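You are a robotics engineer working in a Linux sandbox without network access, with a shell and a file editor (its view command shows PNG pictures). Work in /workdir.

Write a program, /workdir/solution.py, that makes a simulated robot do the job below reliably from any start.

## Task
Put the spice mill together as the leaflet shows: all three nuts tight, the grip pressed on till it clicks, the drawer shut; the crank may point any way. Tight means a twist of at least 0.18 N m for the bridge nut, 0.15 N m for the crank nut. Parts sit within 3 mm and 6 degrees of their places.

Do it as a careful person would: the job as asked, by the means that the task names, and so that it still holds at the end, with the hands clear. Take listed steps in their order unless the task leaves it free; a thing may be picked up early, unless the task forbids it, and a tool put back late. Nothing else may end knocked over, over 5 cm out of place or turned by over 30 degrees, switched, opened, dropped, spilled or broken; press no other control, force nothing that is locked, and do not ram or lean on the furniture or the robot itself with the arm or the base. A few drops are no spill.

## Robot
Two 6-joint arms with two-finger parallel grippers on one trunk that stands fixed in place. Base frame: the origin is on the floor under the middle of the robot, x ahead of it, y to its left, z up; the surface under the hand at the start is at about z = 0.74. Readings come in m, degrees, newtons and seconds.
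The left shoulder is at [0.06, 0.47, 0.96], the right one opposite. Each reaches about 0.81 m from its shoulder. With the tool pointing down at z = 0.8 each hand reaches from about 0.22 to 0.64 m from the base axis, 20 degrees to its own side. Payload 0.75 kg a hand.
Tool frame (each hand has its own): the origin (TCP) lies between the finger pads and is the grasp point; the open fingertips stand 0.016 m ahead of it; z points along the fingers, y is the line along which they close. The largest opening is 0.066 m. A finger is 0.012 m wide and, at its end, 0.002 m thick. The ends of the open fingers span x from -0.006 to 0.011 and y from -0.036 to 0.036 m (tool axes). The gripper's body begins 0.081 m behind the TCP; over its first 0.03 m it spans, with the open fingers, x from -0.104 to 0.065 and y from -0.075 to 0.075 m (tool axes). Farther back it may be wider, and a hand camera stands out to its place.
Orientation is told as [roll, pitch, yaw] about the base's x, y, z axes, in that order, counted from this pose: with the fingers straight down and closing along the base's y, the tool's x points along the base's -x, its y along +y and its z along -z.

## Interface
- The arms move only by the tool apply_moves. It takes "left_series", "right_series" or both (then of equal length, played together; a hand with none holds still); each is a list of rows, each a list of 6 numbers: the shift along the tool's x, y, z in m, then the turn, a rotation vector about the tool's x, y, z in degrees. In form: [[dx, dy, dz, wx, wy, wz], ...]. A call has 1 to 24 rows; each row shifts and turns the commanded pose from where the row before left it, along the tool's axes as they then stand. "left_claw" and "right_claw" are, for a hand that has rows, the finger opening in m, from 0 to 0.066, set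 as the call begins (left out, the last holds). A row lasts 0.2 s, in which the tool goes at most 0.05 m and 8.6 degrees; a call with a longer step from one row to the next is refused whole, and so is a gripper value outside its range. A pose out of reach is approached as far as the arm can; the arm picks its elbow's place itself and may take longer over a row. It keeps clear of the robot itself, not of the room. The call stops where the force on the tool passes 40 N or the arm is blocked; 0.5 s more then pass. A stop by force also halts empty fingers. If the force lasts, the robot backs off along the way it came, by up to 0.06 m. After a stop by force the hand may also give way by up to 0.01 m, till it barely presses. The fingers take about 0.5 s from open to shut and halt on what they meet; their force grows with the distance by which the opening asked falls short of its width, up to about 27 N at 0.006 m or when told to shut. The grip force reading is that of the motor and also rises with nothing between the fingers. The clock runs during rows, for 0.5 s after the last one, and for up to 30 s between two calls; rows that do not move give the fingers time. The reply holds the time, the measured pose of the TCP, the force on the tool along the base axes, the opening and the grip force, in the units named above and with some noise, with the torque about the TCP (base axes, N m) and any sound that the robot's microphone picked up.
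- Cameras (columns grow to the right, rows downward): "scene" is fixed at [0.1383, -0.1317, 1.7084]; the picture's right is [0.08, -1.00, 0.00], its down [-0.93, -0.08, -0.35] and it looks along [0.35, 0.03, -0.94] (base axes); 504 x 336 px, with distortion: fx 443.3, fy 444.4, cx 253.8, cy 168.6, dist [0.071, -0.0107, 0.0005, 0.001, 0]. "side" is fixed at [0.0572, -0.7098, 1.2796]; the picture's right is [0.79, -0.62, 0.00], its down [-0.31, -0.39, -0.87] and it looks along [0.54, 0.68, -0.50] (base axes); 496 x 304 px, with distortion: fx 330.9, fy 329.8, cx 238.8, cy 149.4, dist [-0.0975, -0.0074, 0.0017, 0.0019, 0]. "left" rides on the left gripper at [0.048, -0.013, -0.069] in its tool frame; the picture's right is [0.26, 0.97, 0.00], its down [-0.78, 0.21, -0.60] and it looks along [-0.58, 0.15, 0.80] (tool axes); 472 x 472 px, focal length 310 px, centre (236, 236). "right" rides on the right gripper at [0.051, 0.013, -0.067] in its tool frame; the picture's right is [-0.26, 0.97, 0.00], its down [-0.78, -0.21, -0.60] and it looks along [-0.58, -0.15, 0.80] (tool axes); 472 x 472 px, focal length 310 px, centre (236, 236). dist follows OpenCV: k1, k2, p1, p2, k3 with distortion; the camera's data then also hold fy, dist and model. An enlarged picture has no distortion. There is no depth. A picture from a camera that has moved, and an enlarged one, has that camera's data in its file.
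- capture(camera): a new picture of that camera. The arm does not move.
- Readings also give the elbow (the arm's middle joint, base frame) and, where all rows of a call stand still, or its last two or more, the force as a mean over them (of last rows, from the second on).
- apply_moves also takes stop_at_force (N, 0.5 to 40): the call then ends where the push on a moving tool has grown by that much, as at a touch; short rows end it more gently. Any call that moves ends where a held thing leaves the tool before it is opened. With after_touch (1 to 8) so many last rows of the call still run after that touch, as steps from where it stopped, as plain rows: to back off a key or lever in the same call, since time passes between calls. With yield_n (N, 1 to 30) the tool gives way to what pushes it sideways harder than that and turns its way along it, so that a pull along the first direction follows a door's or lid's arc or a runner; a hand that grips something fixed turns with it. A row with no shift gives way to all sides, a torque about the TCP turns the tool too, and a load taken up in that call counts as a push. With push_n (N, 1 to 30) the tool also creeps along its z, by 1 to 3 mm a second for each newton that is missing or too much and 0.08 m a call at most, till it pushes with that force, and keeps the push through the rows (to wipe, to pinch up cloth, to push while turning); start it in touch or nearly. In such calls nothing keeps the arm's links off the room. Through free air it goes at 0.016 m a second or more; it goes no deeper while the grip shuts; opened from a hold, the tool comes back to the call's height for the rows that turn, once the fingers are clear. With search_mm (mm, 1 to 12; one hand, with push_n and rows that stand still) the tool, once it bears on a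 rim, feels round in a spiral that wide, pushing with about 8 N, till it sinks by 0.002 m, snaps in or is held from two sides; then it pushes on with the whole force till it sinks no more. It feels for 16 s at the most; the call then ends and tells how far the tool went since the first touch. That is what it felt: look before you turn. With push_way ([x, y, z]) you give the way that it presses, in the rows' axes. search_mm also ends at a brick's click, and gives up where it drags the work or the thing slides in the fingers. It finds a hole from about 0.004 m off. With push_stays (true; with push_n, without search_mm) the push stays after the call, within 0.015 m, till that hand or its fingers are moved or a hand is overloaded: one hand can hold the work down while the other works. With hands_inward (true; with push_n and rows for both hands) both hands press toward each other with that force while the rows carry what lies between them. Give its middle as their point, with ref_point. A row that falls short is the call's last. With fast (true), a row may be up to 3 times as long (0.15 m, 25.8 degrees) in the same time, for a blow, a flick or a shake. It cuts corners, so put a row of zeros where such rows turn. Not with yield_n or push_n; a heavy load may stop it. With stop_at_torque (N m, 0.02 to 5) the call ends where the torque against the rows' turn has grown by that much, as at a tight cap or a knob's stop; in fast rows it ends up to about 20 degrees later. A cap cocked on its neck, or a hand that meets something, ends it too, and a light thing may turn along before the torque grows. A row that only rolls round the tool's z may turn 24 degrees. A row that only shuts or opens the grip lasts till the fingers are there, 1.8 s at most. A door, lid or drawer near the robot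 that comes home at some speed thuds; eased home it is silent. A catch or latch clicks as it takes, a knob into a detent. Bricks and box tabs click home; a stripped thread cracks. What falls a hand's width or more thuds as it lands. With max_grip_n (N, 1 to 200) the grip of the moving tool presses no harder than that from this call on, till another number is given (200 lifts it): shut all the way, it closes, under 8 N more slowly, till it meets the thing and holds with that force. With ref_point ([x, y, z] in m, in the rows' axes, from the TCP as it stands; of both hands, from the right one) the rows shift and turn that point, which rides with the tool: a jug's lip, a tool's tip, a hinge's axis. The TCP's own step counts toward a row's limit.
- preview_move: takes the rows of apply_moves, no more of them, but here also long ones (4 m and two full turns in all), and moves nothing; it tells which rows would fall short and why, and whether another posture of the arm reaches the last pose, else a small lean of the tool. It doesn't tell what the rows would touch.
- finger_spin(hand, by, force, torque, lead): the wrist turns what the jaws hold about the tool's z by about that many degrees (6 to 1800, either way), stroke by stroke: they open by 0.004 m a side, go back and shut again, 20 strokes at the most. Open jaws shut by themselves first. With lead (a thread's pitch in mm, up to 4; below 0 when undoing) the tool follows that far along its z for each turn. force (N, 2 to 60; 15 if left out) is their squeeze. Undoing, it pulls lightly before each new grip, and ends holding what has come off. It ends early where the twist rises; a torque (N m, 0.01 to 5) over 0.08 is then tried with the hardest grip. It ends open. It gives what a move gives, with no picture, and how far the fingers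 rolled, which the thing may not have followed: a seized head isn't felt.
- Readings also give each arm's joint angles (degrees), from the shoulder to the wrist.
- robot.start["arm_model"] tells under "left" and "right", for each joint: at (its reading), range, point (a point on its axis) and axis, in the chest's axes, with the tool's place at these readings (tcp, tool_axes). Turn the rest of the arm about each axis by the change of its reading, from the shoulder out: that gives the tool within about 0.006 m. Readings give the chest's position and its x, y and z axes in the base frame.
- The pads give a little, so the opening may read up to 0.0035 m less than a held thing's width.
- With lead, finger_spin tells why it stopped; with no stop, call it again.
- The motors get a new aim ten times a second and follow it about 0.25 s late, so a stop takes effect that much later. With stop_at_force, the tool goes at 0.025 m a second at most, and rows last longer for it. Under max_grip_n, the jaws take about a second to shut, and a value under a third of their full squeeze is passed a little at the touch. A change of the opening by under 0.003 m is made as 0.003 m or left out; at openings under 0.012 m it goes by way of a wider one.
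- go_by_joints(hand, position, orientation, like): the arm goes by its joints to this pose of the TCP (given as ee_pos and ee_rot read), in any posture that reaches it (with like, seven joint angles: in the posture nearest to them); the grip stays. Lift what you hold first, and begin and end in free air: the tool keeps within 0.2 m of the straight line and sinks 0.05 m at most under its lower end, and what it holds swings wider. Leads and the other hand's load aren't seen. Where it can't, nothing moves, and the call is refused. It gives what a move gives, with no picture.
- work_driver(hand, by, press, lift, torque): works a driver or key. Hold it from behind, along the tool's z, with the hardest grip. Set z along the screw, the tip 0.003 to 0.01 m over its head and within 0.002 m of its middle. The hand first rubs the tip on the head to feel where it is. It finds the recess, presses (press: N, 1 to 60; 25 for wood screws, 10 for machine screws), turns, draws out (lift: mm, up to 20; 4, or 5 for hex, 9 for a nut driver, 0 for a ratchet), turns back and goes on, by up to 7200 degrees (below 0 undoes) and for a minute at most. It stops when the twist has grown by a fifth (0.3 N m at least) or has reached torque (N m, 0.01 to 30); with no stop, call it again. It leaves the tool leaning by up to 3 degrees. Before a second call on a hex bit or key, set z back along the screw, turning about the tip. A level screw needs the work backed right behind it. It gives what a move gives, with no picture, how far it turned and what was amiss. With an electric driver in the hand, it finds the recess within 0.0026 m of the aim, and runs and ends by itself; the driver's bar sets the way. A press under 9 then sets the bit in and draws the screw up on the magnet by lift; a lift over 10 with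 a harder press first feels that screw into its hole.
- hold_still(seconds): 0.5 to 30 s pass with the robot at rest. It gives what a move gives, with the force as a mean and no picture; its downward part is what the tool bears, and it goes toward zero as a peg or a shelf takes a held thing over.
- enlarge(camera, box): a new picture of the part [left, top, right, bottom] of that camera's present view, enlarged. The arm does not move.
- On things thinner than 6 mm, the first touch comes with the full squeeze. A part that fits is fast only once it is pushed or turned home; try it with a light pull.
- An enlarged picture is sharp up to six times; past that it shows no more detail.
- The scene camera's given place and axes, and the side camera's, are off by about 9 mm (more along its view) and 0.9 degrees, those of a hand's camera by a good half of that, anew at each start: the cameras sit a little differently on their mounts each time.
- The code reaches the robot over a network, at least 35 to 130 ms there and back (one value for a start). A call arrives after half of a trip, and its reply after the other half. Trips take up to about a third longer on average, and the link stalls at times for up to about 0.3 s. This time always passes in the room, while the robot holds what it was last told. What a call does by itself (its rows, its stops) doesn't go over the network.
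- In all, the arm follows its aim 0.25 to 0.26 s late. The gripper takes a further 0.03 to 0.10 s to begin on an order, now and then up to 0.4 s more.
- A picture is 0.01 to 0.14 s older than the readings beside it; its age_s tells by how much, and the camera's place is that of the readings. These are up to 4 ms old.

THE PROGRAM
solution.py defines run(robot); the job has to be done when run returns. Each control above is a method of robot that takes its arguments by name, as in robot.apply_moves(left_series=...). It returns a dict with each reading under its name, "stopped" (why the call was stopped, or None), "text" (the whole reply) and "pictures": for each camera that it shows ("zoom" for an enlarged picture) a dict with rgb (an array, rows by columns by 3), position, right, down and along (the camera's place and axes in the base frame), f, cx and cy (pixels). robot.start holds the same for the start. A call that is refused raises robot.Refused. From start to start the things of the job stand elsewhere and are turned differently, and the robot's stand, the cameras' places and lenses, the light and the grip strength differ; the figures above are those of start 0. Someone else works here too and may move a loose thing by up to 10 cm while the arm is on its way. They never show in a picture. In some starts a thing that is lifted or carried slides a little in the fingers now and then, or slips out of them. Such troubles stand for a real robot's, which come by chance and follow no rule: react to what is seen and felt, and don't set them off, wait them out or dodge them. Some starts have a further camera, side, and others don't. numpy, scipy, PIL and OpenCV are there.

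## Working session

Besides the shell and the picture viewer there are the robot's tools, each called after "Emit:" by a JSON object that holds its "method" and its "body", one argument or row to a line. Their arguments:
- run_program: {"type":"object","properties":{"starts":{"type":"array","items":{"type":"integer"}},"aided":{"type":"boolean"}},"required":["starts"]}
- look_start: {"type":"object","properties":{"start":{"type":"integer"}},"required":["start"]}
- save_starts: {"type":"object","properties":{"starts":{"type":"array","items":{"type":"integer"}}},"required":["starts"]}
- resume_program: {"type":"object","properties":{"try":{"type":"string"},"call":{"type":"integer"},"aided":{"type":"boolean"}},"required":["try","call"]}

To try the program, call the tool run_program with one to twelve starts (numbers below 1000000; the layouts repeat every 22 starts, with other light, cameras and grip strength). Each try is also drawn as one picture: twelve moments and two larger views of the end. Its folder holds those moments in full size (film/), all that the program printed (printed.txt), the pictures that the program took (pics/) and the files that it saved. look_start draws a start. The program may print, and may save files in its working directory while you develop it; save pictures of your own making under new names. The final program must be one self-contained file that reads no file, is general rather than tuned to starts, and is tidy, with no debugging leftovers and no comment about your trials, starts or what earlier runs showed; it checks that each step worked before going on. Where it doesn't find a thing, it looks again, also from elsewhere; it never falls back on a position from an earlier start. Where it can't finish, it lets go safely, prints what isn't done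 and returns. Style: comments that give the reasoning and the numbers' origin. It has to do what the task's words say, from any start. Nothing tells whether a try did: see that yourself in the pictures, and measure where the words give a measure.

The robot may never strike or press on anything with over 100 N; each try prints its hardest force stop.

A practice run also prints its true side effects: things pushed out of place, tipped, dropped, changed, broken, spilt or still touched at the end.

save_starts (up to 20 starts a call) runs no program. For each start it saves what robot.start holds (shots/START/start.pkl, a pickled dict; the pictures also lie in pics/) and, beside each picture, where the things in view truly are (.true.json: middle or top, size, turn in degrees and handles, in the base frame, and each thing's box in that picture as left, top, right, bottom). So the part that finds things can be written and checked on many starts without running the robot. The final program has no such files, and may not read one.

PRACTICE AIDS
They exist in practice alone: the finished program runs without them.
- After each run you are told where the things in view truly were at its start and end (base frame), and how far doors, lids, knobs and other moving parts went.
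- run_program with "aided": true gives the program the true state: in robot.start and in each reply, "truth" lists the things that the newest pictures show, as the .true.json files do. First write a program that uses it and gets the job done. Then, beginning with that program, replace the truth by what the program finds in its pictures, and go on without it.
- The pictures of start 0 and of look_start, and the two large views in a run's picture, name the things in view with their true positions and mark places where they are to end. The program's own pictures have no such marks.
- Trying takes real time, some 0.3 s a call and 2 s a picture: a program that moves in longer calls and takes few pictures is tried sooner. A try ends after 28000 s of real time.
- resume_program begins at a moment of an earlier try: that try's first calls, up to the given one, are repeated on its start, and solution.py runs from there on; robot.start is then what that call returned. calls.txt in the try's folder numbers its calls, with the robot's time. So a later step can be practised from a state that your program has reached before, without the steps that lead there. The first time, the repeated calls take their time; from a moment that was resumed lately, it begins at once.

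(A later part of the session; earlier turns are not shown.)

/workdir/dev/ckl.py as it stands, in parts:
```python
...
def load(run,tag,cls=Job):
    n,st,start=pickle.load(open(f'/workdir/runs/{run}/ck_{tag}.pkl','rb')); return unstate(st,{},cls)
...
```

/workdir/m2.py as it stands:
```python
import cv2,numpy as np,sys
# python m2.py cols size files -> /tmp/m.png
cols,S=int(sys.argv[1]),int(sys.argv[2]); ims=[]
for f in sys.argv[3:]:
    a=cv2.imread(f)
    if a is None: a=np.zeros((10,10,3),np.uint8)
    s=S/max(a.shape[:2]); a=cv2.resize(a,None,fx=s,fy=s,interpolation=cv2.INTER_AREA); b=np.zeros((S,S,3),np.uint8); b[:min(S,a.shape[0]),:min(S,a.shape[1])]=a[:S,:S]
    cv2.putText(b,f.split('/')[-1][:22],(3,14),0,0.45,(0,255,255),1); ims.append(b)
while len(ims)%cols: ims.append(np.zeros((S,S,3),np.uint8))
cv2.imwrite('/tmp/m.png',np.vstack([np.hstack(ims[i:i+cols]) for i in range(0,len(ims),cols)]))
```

```bash
cd /workdir; grep -E "====|Trying|GAVE|PLAN|CARRY|SHOVE|inspect|survey|  !" runs/049_start45/printed.txt | cut -c1-170 | head -80; cat dev/hooks.py
```

```text
==== STEP 0 find the mill and its parts call 0 t 0
survey drawer 0.84 [-141.03  208.72   -0.      0.      0.     10.97]
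survey block 0.97 [  0.04 137.6   -0.     0.     0.    21.4 ]
survey hopper 0.88 [142.04 265.43   0.     0.     0.    -0.27]
survey bridge 0.89 [-254.83 -160.32    0.      0.      0.     91.23]
survey crank 0.9 [  29.04 -120.91   -0.      0.      0.    174.26]
survey ring 0.86 [-145.93  105.4     0.      0.      0.     -0.04]
survey nut 0.78 [-123.62 -101.48    0.      0.      0.     -0.22]
survey nut 0.8 [ -69.03 -285.89    0.      0.      0.     -0.34]
survey cap 0.99 [-183.74 -108.19    0.      0.      0.     15.17]
survey grip 0.56 [-166.88 -461.05    7.74   55.13   60.13  -71.58]
==== STEP 1 put the drawer in call 82 t 97.9
PLAN drawer left 0.5 0.3 [-21.08   0.    26.46] 20 [-52.   0.   9.   0.   3.   0.]
==== STEP 2 shut the drawer call 144 t 175.7
==== STEP 3 stand the spindle in the body call 170 t 209.0
SHOVE bridge right 0.7 [-255.87 -238.56   19.26 -153.79   43.45   55.97] [27.   46.77  0.  ] [-253.5  -124.58    0.      0.      0.    111.33]
inspect bridge 0.77 [-248.6  -126.11    0.      0.      0.    106.72]
SHOVE bridge right 0.6 [-249.09 -193.74   21.5  -164.34   42.96   36.43] [26.87 26.87  0.  ] [-243.9  -117.92    0.      0.      0.    129.62]
inspect bridge 0.84 [-246.77 -108.63    0.      0.      0.    124.35]
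PLAN spindle left 0.0 0.2 [-3.08  0.   58.46] 20 [  0.    0.   59.5   0.    0.  -50. ]
==== STEP 4 put the ring burr on call 285 t 376.3
PLAN ring left 0.3 0.9 [-3.08  0.   29.46] 20 [  0.   0.  67.   0.   0. -70.]
==== STEP 5 put the hopper on call 339 t 440.1
PLAN hopper left 0.7 1.0 [ -0.   -34.02  38.7 ] 14 [   0.     0.    75.5   -0.    -0.  -120. ]
   ! 357 {'stopped': 'stopped in row 5 (left hand): the held thing left the tool; the commanded pose is now the measured one', 'stopped in row 5 (left hand)': 
Trying to put the hopper on: the hopper slipped out of the fingers.
survey hopper 0.88 [ 64.01 239.72   0.     0.     0.    -0.07]
inspect hopper 0.8 [ 63.24 239.74  -0.     0.     0.     3.45]
PLAN hopper left 0.5 1.0 [ -0.   -34.02  38.7 ] 14 [   0.     0.    75.5   -0.    -0.  -120. ]
==== STEP 6 put the bridge on call 417 t 535.5
PLAN bridge right 1.3 1.4 [-19.54   0.    19.09] 38 [  0.    0.  109.5   0.    0.   90. ]
==== STEP 7 run the first bridge nut down call 492 t 624.5
PLAN nut left 0.1 1.2 [-4.5   0.   18.79] 30 [  0.    48.   122.     0.     0.     6.11]
   ! 523 {'stopped': 'stopped in row 2 (left hand): the force on the tool passed its limit at 40 N (the readings are from after the stop); the commanded pose i
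   ! 524 {'stopped': 'stopped in row 4 (left hand): the force on the tool passed its limit at 40 N (the readings are from after the stop); the commanded pose i
==== STEP 8 tighten the second bridge nut call 591 t 835.0
PLAN nut right 0.5 1.5 [-4.5   0.   18.79] 30 [  0.   -48.   122.     0.     0.   106.62]
   ! 701 {'stopped': 'stopped in row 7 (right hand): the torque grew by the amount asked; the commanded pose is now the measured one', 'stopped in row 7 (right
   ! 705 {'stopped': 'stopped in row 7 (right hand): the torque grew by the amount asked; the commanded pose is now the measured one', 'stopped in row 7 (right
==== STEP 9 tighten the first bridge nut call 710 t 1081.6
   ! 726 {'stopped': 'stopped in row 8 (left hand): the torque grew by the amount asked; the commanded pose is now the measured one', 'stopped in row 8 (left h
   ! 731 {'stopped': 'stopped in row 6 (left hand): the torque grew by the amount asked; the commanded pose is now the measured one', 'stopped in row 6 (left h
==== STEP 10 put the crank on call 736 t 1129.5
PLAN crank right 1.4 0.5 [30.5  -0.   18.29] 30 [   0.    0.  144.   -0.   -0. -150.]
==== STEP 11 tighten the crank nut call 785 t 1208.6
PLAN cap left 0.4 1.5 [-4.5   0.   18.79] 30 [  0.     0.   156.     0.     0.    20.78]
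   ! 938 {'stopped': 'stopped in row 7 (left hand): the torque grew by the amount asked; the commanded pose is now the measured one', 'stopped in row 7 (left h
   ! 941 {'stopped': 'stopped in row 7 (left hand): the torque grew by the amount asked; the commanded pose is now the measured one', 'stopped in row 7 (left h
==== STEP 12 press the grip on call 952 t 1552.2
PLAN grip right 0.2 0.1 [-5.79  0.   29.39] 40 [-66.1  -23.04 153.7    0.     0.    49.22]
Trying to press the grip on: the grip is not where it was.
survey grip 1.0 [ 145.19 -475.47    0.      0.      0.     -0.  ]
inspect grip 0.08 [  93.32 -463.66    7.74  -13.03   74.4    16.92]
Trying to press the grip on: the grip is not where it seemed to be.
survey grip 0.71 [  23.19 -470.86    0.      0.      0.      0.07]
inspect grip 0.08 [  -4.58 -463.53    7.74  -99.08   18.34  128.66]
Trying to press the grip on: the grip is not where it seemed to be.
survey grip 1.0 [ 163.63 -475.47    0.      0.      0.      0.  ]
inspect grip 0.02 [ 248.49 -463.97    7.74   99.13   18.27 -128.72]
Trying to press the grip on: the grip is not where it seemed to be.
survey grip 0.9 [ 72.16 -16.82   0.     0.     0.     0.44]
inspect grip 0.99 [ 55.95 -16.01   7.74  -0.29  75.2    0.37]
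Trying to press the grip on: no hand can get at the grip.
survey grip 0.9 [ 72.11 -16.78   0.     0.     0.     0.51]
inspect grip 0.99 [ 56.2  -15.96   7.74  -0.29  75.2    0.38]
Trying to press the grip on: no hand can get at the grip.
survey grip 0.64 [-103.84 -470.88    0.      0.      0.     -0.11]
inspect grip 0.07 [-161.15 -465.81    7.74  -13.34   74.36   17.33]
Trying to press the grip on: the grip is not where it seemed to be.
survey grip 0.63 [ -90.05 -461.2     7.74   55.08   60.16  -71.52]
inspect grip 0.06 [-115.74 -464.86    7.74  -99.11   18.3   128.69]
Trying to press the grip on: the grip is not where it seemed to be.
survey grip 0.62 [  83.36 -470.64    0.      0.      0.     -0.06]
inspect grip 0.08 [  28.19 -464.1     7.74  -13.55   74.33   17.6 ]
Trying to press the grip on: the grip is not where it seemed to be.
survey grip 0.68 [-129.2  -469.89    7.74  106.24    6.73 -137.96]
inspect grip 0.06 [-174.28 -464.81    7.74  -99.62   17.54  129.36]
Trying to press the grip on: the grip is not where it seemed to be.
survey grip 0.9 [ 72.16 -16.75   0.     0.     0.     0.45]
inspect grip 0.99 [ 56.82 -16.98   7.74  -1.23  75.19   1.59]
# ======== dev hooks ========
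import pickle, os, sys, json, time
np.set_printoptions(precision=2,suppress=True,linewidth=200)
NAMES={'spice drawer':'drawer','burr spindle':'spindle','ring burr':'ring','copper hopper':'hopper','mill bridge':'bridge','mill crank':'crank','bridge nut':'nut','crank nut':'cap','crank grip':'grip','spindle block':'block'}
class Rec:
    """counts calls, keeps a log of the moves"""
    def __init__(s,robot,n=0): s.r=robot; s.start=robot.start; s.Refused=robot.Refused; s.n=n; s.t=0; s.log=open('moves.txt','w')
    def __getattr__(s,name):
        f=getattr(s.r,name)
        def g(**k):
            r=f(**k); s.n+=1; s.t=r.get('t',s.t); s.text=r.get('text','')
            if name not in('capture','enlarge'):
                for side in ('left','right'):
                    if side+'_series' in k or k.get('hand')==side or name=='hold_still':
                        rows=np.array(k.get(side+'_series',[[0]*6])); 
                        print(s.n,r['t'],name[:5],side[0],len(rows),(rows.sum(0)*[1e3,1e3,1e3,1,1,1]).round(1),{a:b for a,b in k.items() if 'series' not in a},'->',r[side+'_ee_pos'],r[side+'_ee_rot'],'F',r[side+'_ft_force'],'T',r[side+'_wrist_torque'],'w',r[side+'_gripper_width'],r[side+'_grasp_force'],extra(r),file=s.log,flush=True)
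                if extra(r): print('   !',s.n,str(extra(r))[:150])
            return r
        return g
def extra(r): return {k:v for k,v in r.items() if not k.startswith(('left_','right_','chest')) and k not in('t','text','pictures','truth') and v and 'allow' not in k and 'so far' not in k} or ''
ROBOT=[None]; NPIC=[0]
def dbg(view,items,tag):
    sc=2 if view.size.max()<600 else 1
    im=cv2.resize(view.rgb[:,:,::-1],None,fx=sc,fy=sc,interpolation=cv2.INTER_CUBIC)
    for shape,M,oth in items:
        P,n=view.outline(shape,M,oth,4)
        if len(P)==0: continue
        u=view.pixels(P); off,w=view.nearest_edges(u,n,2)
        for p,o,k in zip(u,off,w): cv2.circle(im,tuple(np.int32(((p+0.5)*sc-0.5)*8)),7,(0,255,0) if abs(o)<1 and k>0.3 else (255,0,255),-1,cv2.LINE_AA,3)
    cv2.imwrite(f'd{ROBOT[0].n:04d}_{tag}.jpg',im)
KIND={id(s):k for k,s in SHAPES.items()}
_locate=locate
def locate(view,shape,expected,sigma,frame=None,others=(),*a,**k):
    f=_locate(view,shape,expected,sigma,frame,others,*a,**k); tag=KIND.get(id(shape),'x')
    dbg(view,[(shape,f.pose,others)],tag)
    c=shift(*shape.middle) if tag=='mill' else np.eye(4)
    print(f'   see {ROBOT[0].n} {tag} {f.score:.2f} n{f.count} d',gap(expected@c,f.pose@c))
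    pickle.dump(dict(rgb=view.rgb,f=view.f,centre=view.centre,camera=view.camera,blockers=[(KIND.get(id(s),'finger%d'%(s is FINGER_MASKS[1])),M) for s,M in view.blockers],expected=expected,found=f.pose,sigma=sigma,frame=frame,others=[(KIND.get(id(s)),M) for s,M in others]),open(f'v{ROBOT[0].n:04d}_{tag}.pkl','wb'))
    return f
def snap(arm,tag,at=None,size=None):
    v=arm.look(at,size); cv2.imwrite(f's{ROBOT[0].n:04d}_{tag}.jpg',v.rgb[:,:,::-1]); return v
def scene_snap(cell,tag,at=(0,0,100),half=130,cam='scene'):
    lens=cell.robot.start['pictures'][cam] if cam in cell.robot.start['pictures'] else cell.lenses[cam]
    v=View(lens,cell.arms[0].base@camera_pose(lens)); u=v.pixels(np.array(at,float)); h=half*v.f/norm(v.camera[:3,3]-at)
    r=cell.robot.enlarge(camera=cam,box=[int(x) for x in (u[0]-h*1.3,u[1]-h,u[0]+h*1.3,u[1]+h)])
    cv2.imwrite(f's{ROBOT[0].n:04d}_{tag}.jpg',r['pictures']['zoom']['rgb'][:,:,::-1]); return r
def truth(cell,*kinds,near=1e9):
    r=cell.robot.capture(camera='scene'); t=r.get('truth') or []; t=t['things'] if isinstance(t,dict) else t
    for x in t:
        p=apply(cell.truebase,np.array(x['centre'])*1e3)
        if NAMES.get(x['name']) in kinds and norm(p[:2])<near: print('   TRUTH',x['name'],p,'yaw',x['yaw'],{k:v for k,v in x.items() if k not in('name','centre','size','yaw','box','foot_top_z') and v})
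class Pk(pickle.Pickler):
    def persistent_id(s,o):
        if isinstance(o,Rec): return 'robot'
        if isinstance(o,Shape): return KIND.get(id(o))
    def reducer_override(s,o):
        if isinstance(o,type) and globals().get(o.__name__) is o: return (str,('CLS:'+o.__name__,))
        return NotImplemented
def state(o,memo):
    if isinstance(o,Rec): return ('@robot',)
    if isinstance(o,Shape): return ('@shape',KIND.get(id(o)))
    if type(o).__name__ in globals() and hasattr(o,'__dict__'):
        if id(o) not in memo: memo[id(o)]=d={'@cls':type(o).__name__}; d.update({k:state(v,memo) for k,v in o.__dict__.items()})
        return memo[id(o)]
    if type(o) in(list,tuple): return type(o)(state(v,memo) for v in o)
    if type(o) is dict: return {k:state(v,memo) for k,v in o.items()}
    return o
def unstate(o,robot,memo):
    if type(o) is tuple and o and isinstance(o[0],str) and o[0]=='@robot': return robot
    if type(o) is tuple and o and isinstance(o[0],str) and o[0]=='@shape': return SHAPES.get(o[1])
    if type(o) is dict and '@cls' in o:
        if id(o) not in memo:
            c=globals()['Job' if o['@cls']=='Cell' and 'Job' in globals() else o['@cls']]; memo[id(o)]=x=c.__new__(c); x.__dict__.update({k:unstate(v,robot,memo) for k,v in o.items() if k!='@cls'})
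        return memo[id(o)]
    if type(o) in(list,tuple): return type(o)(unstate(v,robot,memo) for v in o)
    if type(o) is dict: return {k:unstate(v,robot,memo) for k,v in o.items()}
    return o
def save(cell,tag):
    cell.arms[0].take(cell.robot.hold_still(seconds=0.5))
    pickle.dump((cell.robot.n,state(cell,{}),cell.robot.start),open(f'ck_{tag}.pkl','wb')); print(f'CHECKPOINT {tag} call {cell.robot.n} t {cell.robot.t} wall {time.time()-T0:.0f}')
def restore(robot,path):
    n,st,start=pickle.load(open(path,'rb')); r=Rec(robot,n); ROBOT[0]=r; cell=unstate(st,r,{})
    for a in cell.arms: a.take(robot.start)
    r.start=start
    cell.setbacks=0
    return cell
T0=time.time()
def again(f,*a):
    try: return f(*a)
    except Trouble as e: print('TROUBLE',e); return f(*a)
_tinit=Tints.__init__
def _t2(s,view,area,stand):
    _tinit(s,view,area,stand)
    if ROBOT[0] and ROBOT[0].n>20: pickle.dump(dict(rgb=view.rgb,f=view.f,centre=view.centre,camera=view.camera,blockers=[(KIND.get(id(x),'finger%d'%(x is FINGER_MASKS[1])),M) for x,M in view.blockers],area=area,stand=stand),open(f't{ROBOT[0].n:04d}.pkl','wb'))
Tints.__init__=_t2
```

```bash
cd /workdir; cat > dev/tv.py <<'E'
import sys,pickle,cv2
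for i,f in enumerate(sys.argv[1:]):
    d=pickle.load(open(f,'rb')); cv2.imwrite(f'/tmp/tv{i}.png',d['rgb'][:,:,::-1]); print(d['rgb'].shape)
E
ls runs/049_start45/t*.pkl | head -20; python dev/tv.py runs/049_start45/t0971.pkl; ls runs/049_start30/t*.pkl | head -40
```

```text
runs/049_start45/t0200.pkl
runs/049_start45/t0223.pkl
runs/049_start45/t0368.pkl
runs/049_start45/t0370.pkl
runs/049_start45/t0971.pkl
runs/049_start45/t0973.pkl
runs/049_start45/t0985.pkl
runs/049_start45/t0987.pkl
runs/049_start45/t0998.pkl
runs/049_start45/t1000.pkl
runs/049_start45/t1011.pkl
runs/049_start45/t1013.pkl
runs/049_start45/t1024.pkl
runs/049_start45/t1026.pkl
runs/049_start45/t1037.pkl
runs/049_start45/t1039.pkl
runs/049_start45/t1050.pkl
runs/049_start45/t1052.pkl
runs/049_start45/t1063.pkl
runs/049_start45/t1065.pkl
(754, 1192, 3)
runs/049_start30/t0036.pkl
runs/049_start30/t0987.pkl
runs/049_start30/t0991.pkl
runs/049_start30/t1037.pkl
runs/049_start30/t1041.pkl
runs/049_start30/t1066.pkl
runs/049_start30/t1070.pkl
runs/049_start30/t1099.pkl
runs/049_start30/t1103.pkl
runs/049_start30/t1128.pkl
runs/049_start30/t1132.pkl
runs/049_start30/t1157.pkl
runs/049_start30/t1161.pkl
runs/049_start30/t1186.pkl
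runs/049_start30/t1190.pkl
runs/049_start30/t1214.pkl
runs/049_start30/t1218.pkl
runs/049_start30/t1241.pkl
runs/049_start30/t1245.pkl
runs/049_start30/t1269.pkl
runs/049_start30/t1273.pkl
runs/049_start30/t1301.pkl
runs/049_start30/t1305.pkl
```

View /tmp/tv0.png

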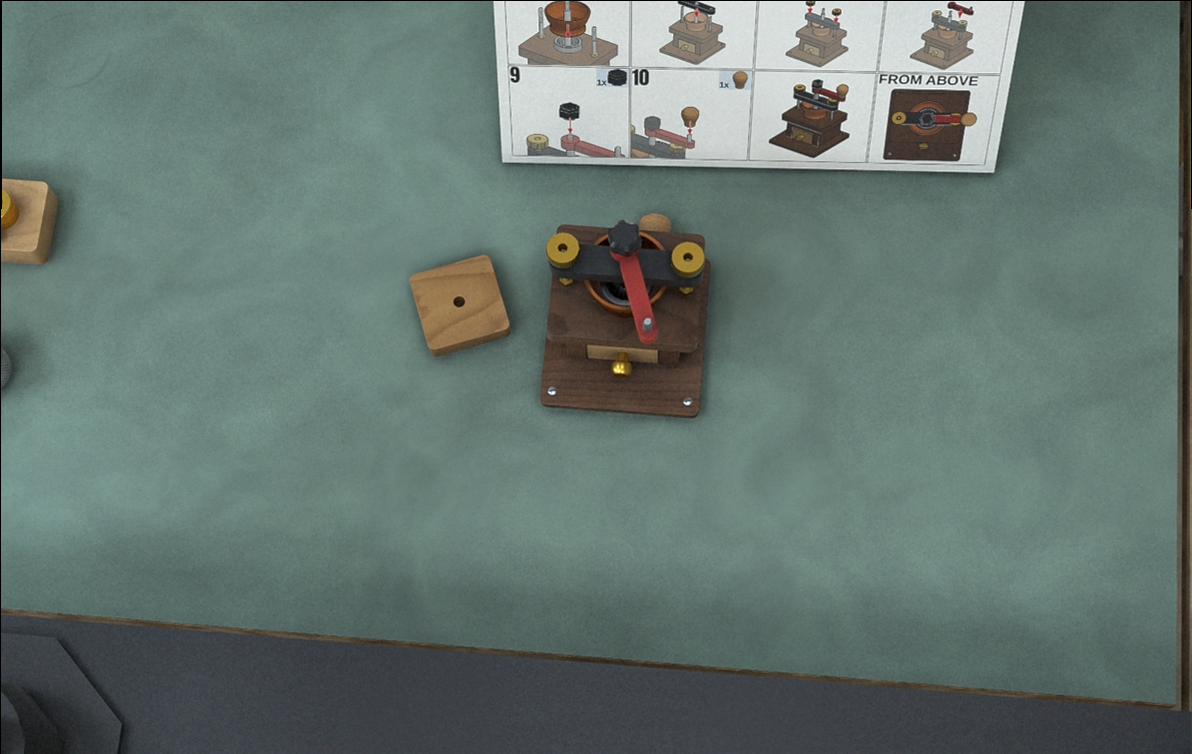

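```bash
cd /workdir; cat dev/det1.py; cat dev/od.py; cat dev/off.py | head -40; ls shots | head -30
```

```text
from off import *
import sol,io,contextlib
def one(i):
    p,th=over(i); sol.mosaic=lambda *a:p
    c=Job(Fake(i)); c.park=lambda a:None
    out=io.StringIO()
    with contextlib.redirect_stdout(out): c.find_mill(); c.survey(by_hand=False)
    W=inv(th[0][1]); line=f'{i:2d} '
    for l in out.getvalue().splitlines():
        w=l.split(); 
        if w[0]=='survey' and float(w[2])<0.7: line+=f' {w[1]} {w[2]}'
    for t in c.things:
        if t.kind in LOOSE and t.kind!='block':
            d=min([norm((t.middle-apply(W@M,t.shape.middle))[:2]) for k,M in th if k==t.kind],default=-1)
            if d>7 or d<0: line+=f' WRONG {t.kind} {d:.0f} {t.middle}'
    print(line,'missing',c.missing(),flush=True)
from multiprocessing import Pool
Pool(2).map(one,range(20),1)
import sys,glob,pickle; sys.path.insert(0,'/workdir/dev')
from sol import *
np.set_printoptions(precision=2,suppress=True,linewidth=200)
LAY=pickle.load(open('/workdir/dev/layouts.pkl','rb'))
NAMES={'spice drawer':'drawer','burr spindle':'spindle','ring burr':'ring','copper hopper':'hopper','mill bridge':'bridge','mill crank':'crank','bridge nut':'nut','crank nut':'cap','crank grip':'grip','spindle block':'block'}
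def truth_pose(t):
    k=NAMES[t['name']]; c=np.array(t['centre'])*1e3; M=shift(c[0],c[1],740)@turn(2,t['yaw'])
    if k=='drawer': M=M@turn(2,90)@shift(9)
    if k=='crank': M=M@shift(-34)
    if k=='spindle': M=M@shift(z=18)
    if k=='grip': M=M@shift(z=12)@turn(1,75)@shift(z=-16.5)
    return k,M
def over(i):
    p,t,raw=pickle.load(open(glob.glob(f'/workdir/runs/01[123]_start{i}/over.pkl')[0],'rb'))
    t=t['things'] if isinstance(t,dict) else t
    m=LAY[i]['mill']
    return p,[('mill',shift(m[0],m[1],740))]+[truth_pose(x) for x in t if x['name'] in NAMES]
def draw(view,items,im=None,sc=1):
    im=cv2.resize(view.rgb[:,:,::-1],None,fx=sc,fy=sc,interpolation=cv2.INTER_CUBIC) if im is None else im
    for shape,M,*oth in items:
        P,n=view.outline(shape,M,oth[0] if oth else (),4)
        if len(P)==0: continue
        u=view.pixels(P); off,w=view.nearest_edges(u,n,2)
        for p,o,k in zip(u,off,w): cv2.circle(im,tuple(np.int32(((p+0.5)*sc-0.5)*8)),6,(0,255,0) if abs(o)<1 and k>0.3 else (255,0,255),-1,cv2.LINE_AA,3)
    return im
def sheet(ims,cols,out,sc=1):
    ims=[cv2.resize(i,None,fx=sc,fy=sc,interpolation=cv2.INTER_AREA) for i in ims]
    h=max(i.shape[0] for i in ims); w=max(i.shape[1] for i in ims); M=np.zeros(((len(ims)+cols-1)//cols*h,cols*w,3),np.uint8)
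    for k,i in enumerate(ims): r,c=divmod(k,cols); M[r*h:r*h+i.shape[0],c*w:c*w+i.shape[1]]=i
    cv2.imwrite(out,M)
from od import *
class Fake:
    def __init__(s,i): s.start=pickle.load(open(f'/workdir/shots/{i}/start.pkl','rb'))
def cell_for(i,cls=None):
    c=(cls or globals().get('Job',Handler))(Fake(i)); p,th=over(i); W=inv(th[0][1])
    if not any(k=='block' for k,M in th): th+=[('block',M@shift(z=-18)) for k,M in th if k=='spindle']
    for a in c.arms: a.base=W
    c.base=c.stand.pose=W; c.area=(208+W[0,3],260,-470,470)
    for k,M in th[1:]: c.things.append(Thing(k,W@M))
    M=pickle.load(open('/workdir/dev/leaf.pkl','rb'))[i]; c.things.append(Thing('leaflet',shift(-3,0,-4.3)@M))
    return c
SEAT={'drawer':shift(-6,0,7.5),'spindle':shift(z=58),'ring':shift(z=58),'hopper':shift(z=74),'bridge':shift(z=108)@turn(2,90)}
def upto(c,kind):
    nuts=[shift(0,48,122),shift(0,-48,122)]
    for k in ['drawer','spindle','ring','hopper','bridge','nut','crank']:
        if k==kind: break
        for t in c.things:
            if t.kind==k: t.pose=SEAT[k] if k!='nut' else nuts.pop(); t.loose=False
    return c
0
1
10
11
12
13
14
15
16
17
18
19
2
3
4
5
6
7
8
9
```

```bash
cd /workdir; python m2.py 3 420 runs/049_start30/d1045_cap.jpg runs/049_start30/d1074_cap.jpg runs/049_start30/d1107_cap.jpg runs/049_start30/d1221_cap.jpg runs/049_start30/d1277_cap.jpg; grep -E "====|Trying|GAVE|PLAN|CARRY|SHOVE|inspect|survey|  !|see .* cap" runs/049_start30/printed.txt | cut -c1-150 | sed -n '/STEP 11/,$p' | head -40
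```

```text
==== STEP 11 tighten the crank nut call 922 t 1342.0
PLAN cap right 0.6 3.4 [-6.36  0.   17.36] 45 [  0.    0.  156.    0.    0.   76.3]
   see 928 cap 0.71 n214 d [-1.14  1.87  0.27 -0.49 -0.03 -1.64]
   see 930 cap 0.69 n312 d [ 0.2   0.25  0.44 -0.43 -0.1   0.5 ]
   see 944 cap 0.30 n279 d [-1.    0.56  0.41 -0.17  0.18 -2.02]
   see 944 cap 0.33 n274 d [-1.02  0.59  0.42 -0.13  0.21 -2.2 ]
   ! 957 {'stopped': 'stopped in row 12 (right hand): the held thing left the tool; the commanded pose is now the measured one', 'heard': 'thud', 'sto
Trying to tighten the crank nut: the cap slipped out of the fingers.
survey cap 0.55 [-144.16 -356.84   13.07  -32.47   85.69   32.47]
inspect cap 0.7 [-130.74 -344.01   13.07  108.67   31.97 -108.67]
PLAN cap right 1.1 2.7 [-7.09  0.   16.54] 52 [  0.    0.  156.    0.    0.   82.3]
   see 995 cap 0.55 n218 d [ 0.38 -0.02 -0.91  0.36  0.85  0.07]
   see 997 cap 0.54 n317 d [-0.25 -0.   -0.19  0.45  0.7   0.16]
   see 1008 cap 0.69 n305 d [-1.29 -0.24  0.02  3.01  1.98  0.16]
   see 1008 cap 0.68 n305 d [-1.29 -0.24  0.02  3.02  1.99  0.16]
   ! 1009 {'stopped': 'stopped in row 11 (right hand): the held thing left the tool; the commanded pose is now the measured one', 'heard': 'thud', 'st
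Trying to tighten the crank nut: the cap slipped out of the fingers.
survey cap 0.72 [ 80.78 189.6   13.07   2.21  89.98  -2.21]
inspect cap 0.39 [  94.92  191.25    4.89   39.23   23.09 -113.92]
SHOVE cap left 1.4 [ 90.12 160.3   19.26  19.8  138.83  -7.21] [-13.98  52.16   0.  ] [ 77.99 231.49   4.89  33.19  27.6  -96.4 ]
   see 1045 cap 0.10 n275 d [-0.63  1.34  0.9   0.08 -0.02 -0.05]
Trying to tighten the crank nut: the cap is not where it was.
survey cap 0.69 [ 80.85 189.68  13.07   2.29  89.98  -2.29]
inspect cap 0.44 [ 101.04  186.68   13.07 -124.54    5.8   124.54]
PLAN cap left 2.2 0.6 [-6.36  0.   17.36] 45 [-165.   25.    0.   -0.   -0. -100.] right 0.7 3.4 [-6.36  0.   17.36] 45 [  0.    0.  156.    0.    0. 
CARRY cap left 2.2 0.6 [ -6.36   0.    17.36   0.   135.     0.  ] [-165.   25.    0.   -0.   -0. -100.]
   see 1074 cap 0.40 n214 d [ 0.61  1.66  0.03 -0.39  0.07 -0.39]
   see 1076 cap 0.28 n301 d [-0.3   0.13  0.5   0.08  0.09 -0.07]
Trying to tighten the crank nut: the cap is not where it was.
survey cap 0.69 [ 80.8  189.6   13.07   2.    89.98  -2.  ]
inspect cap 0.41 [  94.97  191.34    4.89   39.17   23.13 -113.76]
SHOVE cap left 1.4 [ 90.18 160.39  19.26  19.79 138.83  -7.2 ] [-13.98  52.16   0.  ] [ 77.74 231.44   4.89  32.8   27.85 -95.27]
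   see 1107 cap 0.08 n276 d [-0.5   1.69  0.83  0.04 -0.05  0.86]
Trying to tighten the crank nut: the cap is not where it was.
survey cap 0.7 [ 80.81 189.64  13.07   2.11  89.98  -2.11]
inspect cap 0.38 [  94.84  191.59    4.89   39.05   23.24 -113.4 ]
SHOVE cap left 1.4 [ 90.09 160.61  19.26  19.78 138.83  -7.2 ] [-13.98  52.16   0.  ] [ 77.11 231.44   4.89  32.11  28.3  -93.25]
   see 1136 cap 0.10 n281 d [ 0.04  1.36  0.47 -0.06  0.05  0.26]
Trying to tighten the crank nut: the cap is not where it was.
survey cap 0.68 [ 80.78 189.58  13.07   2.08  89.98  -2.08]
```

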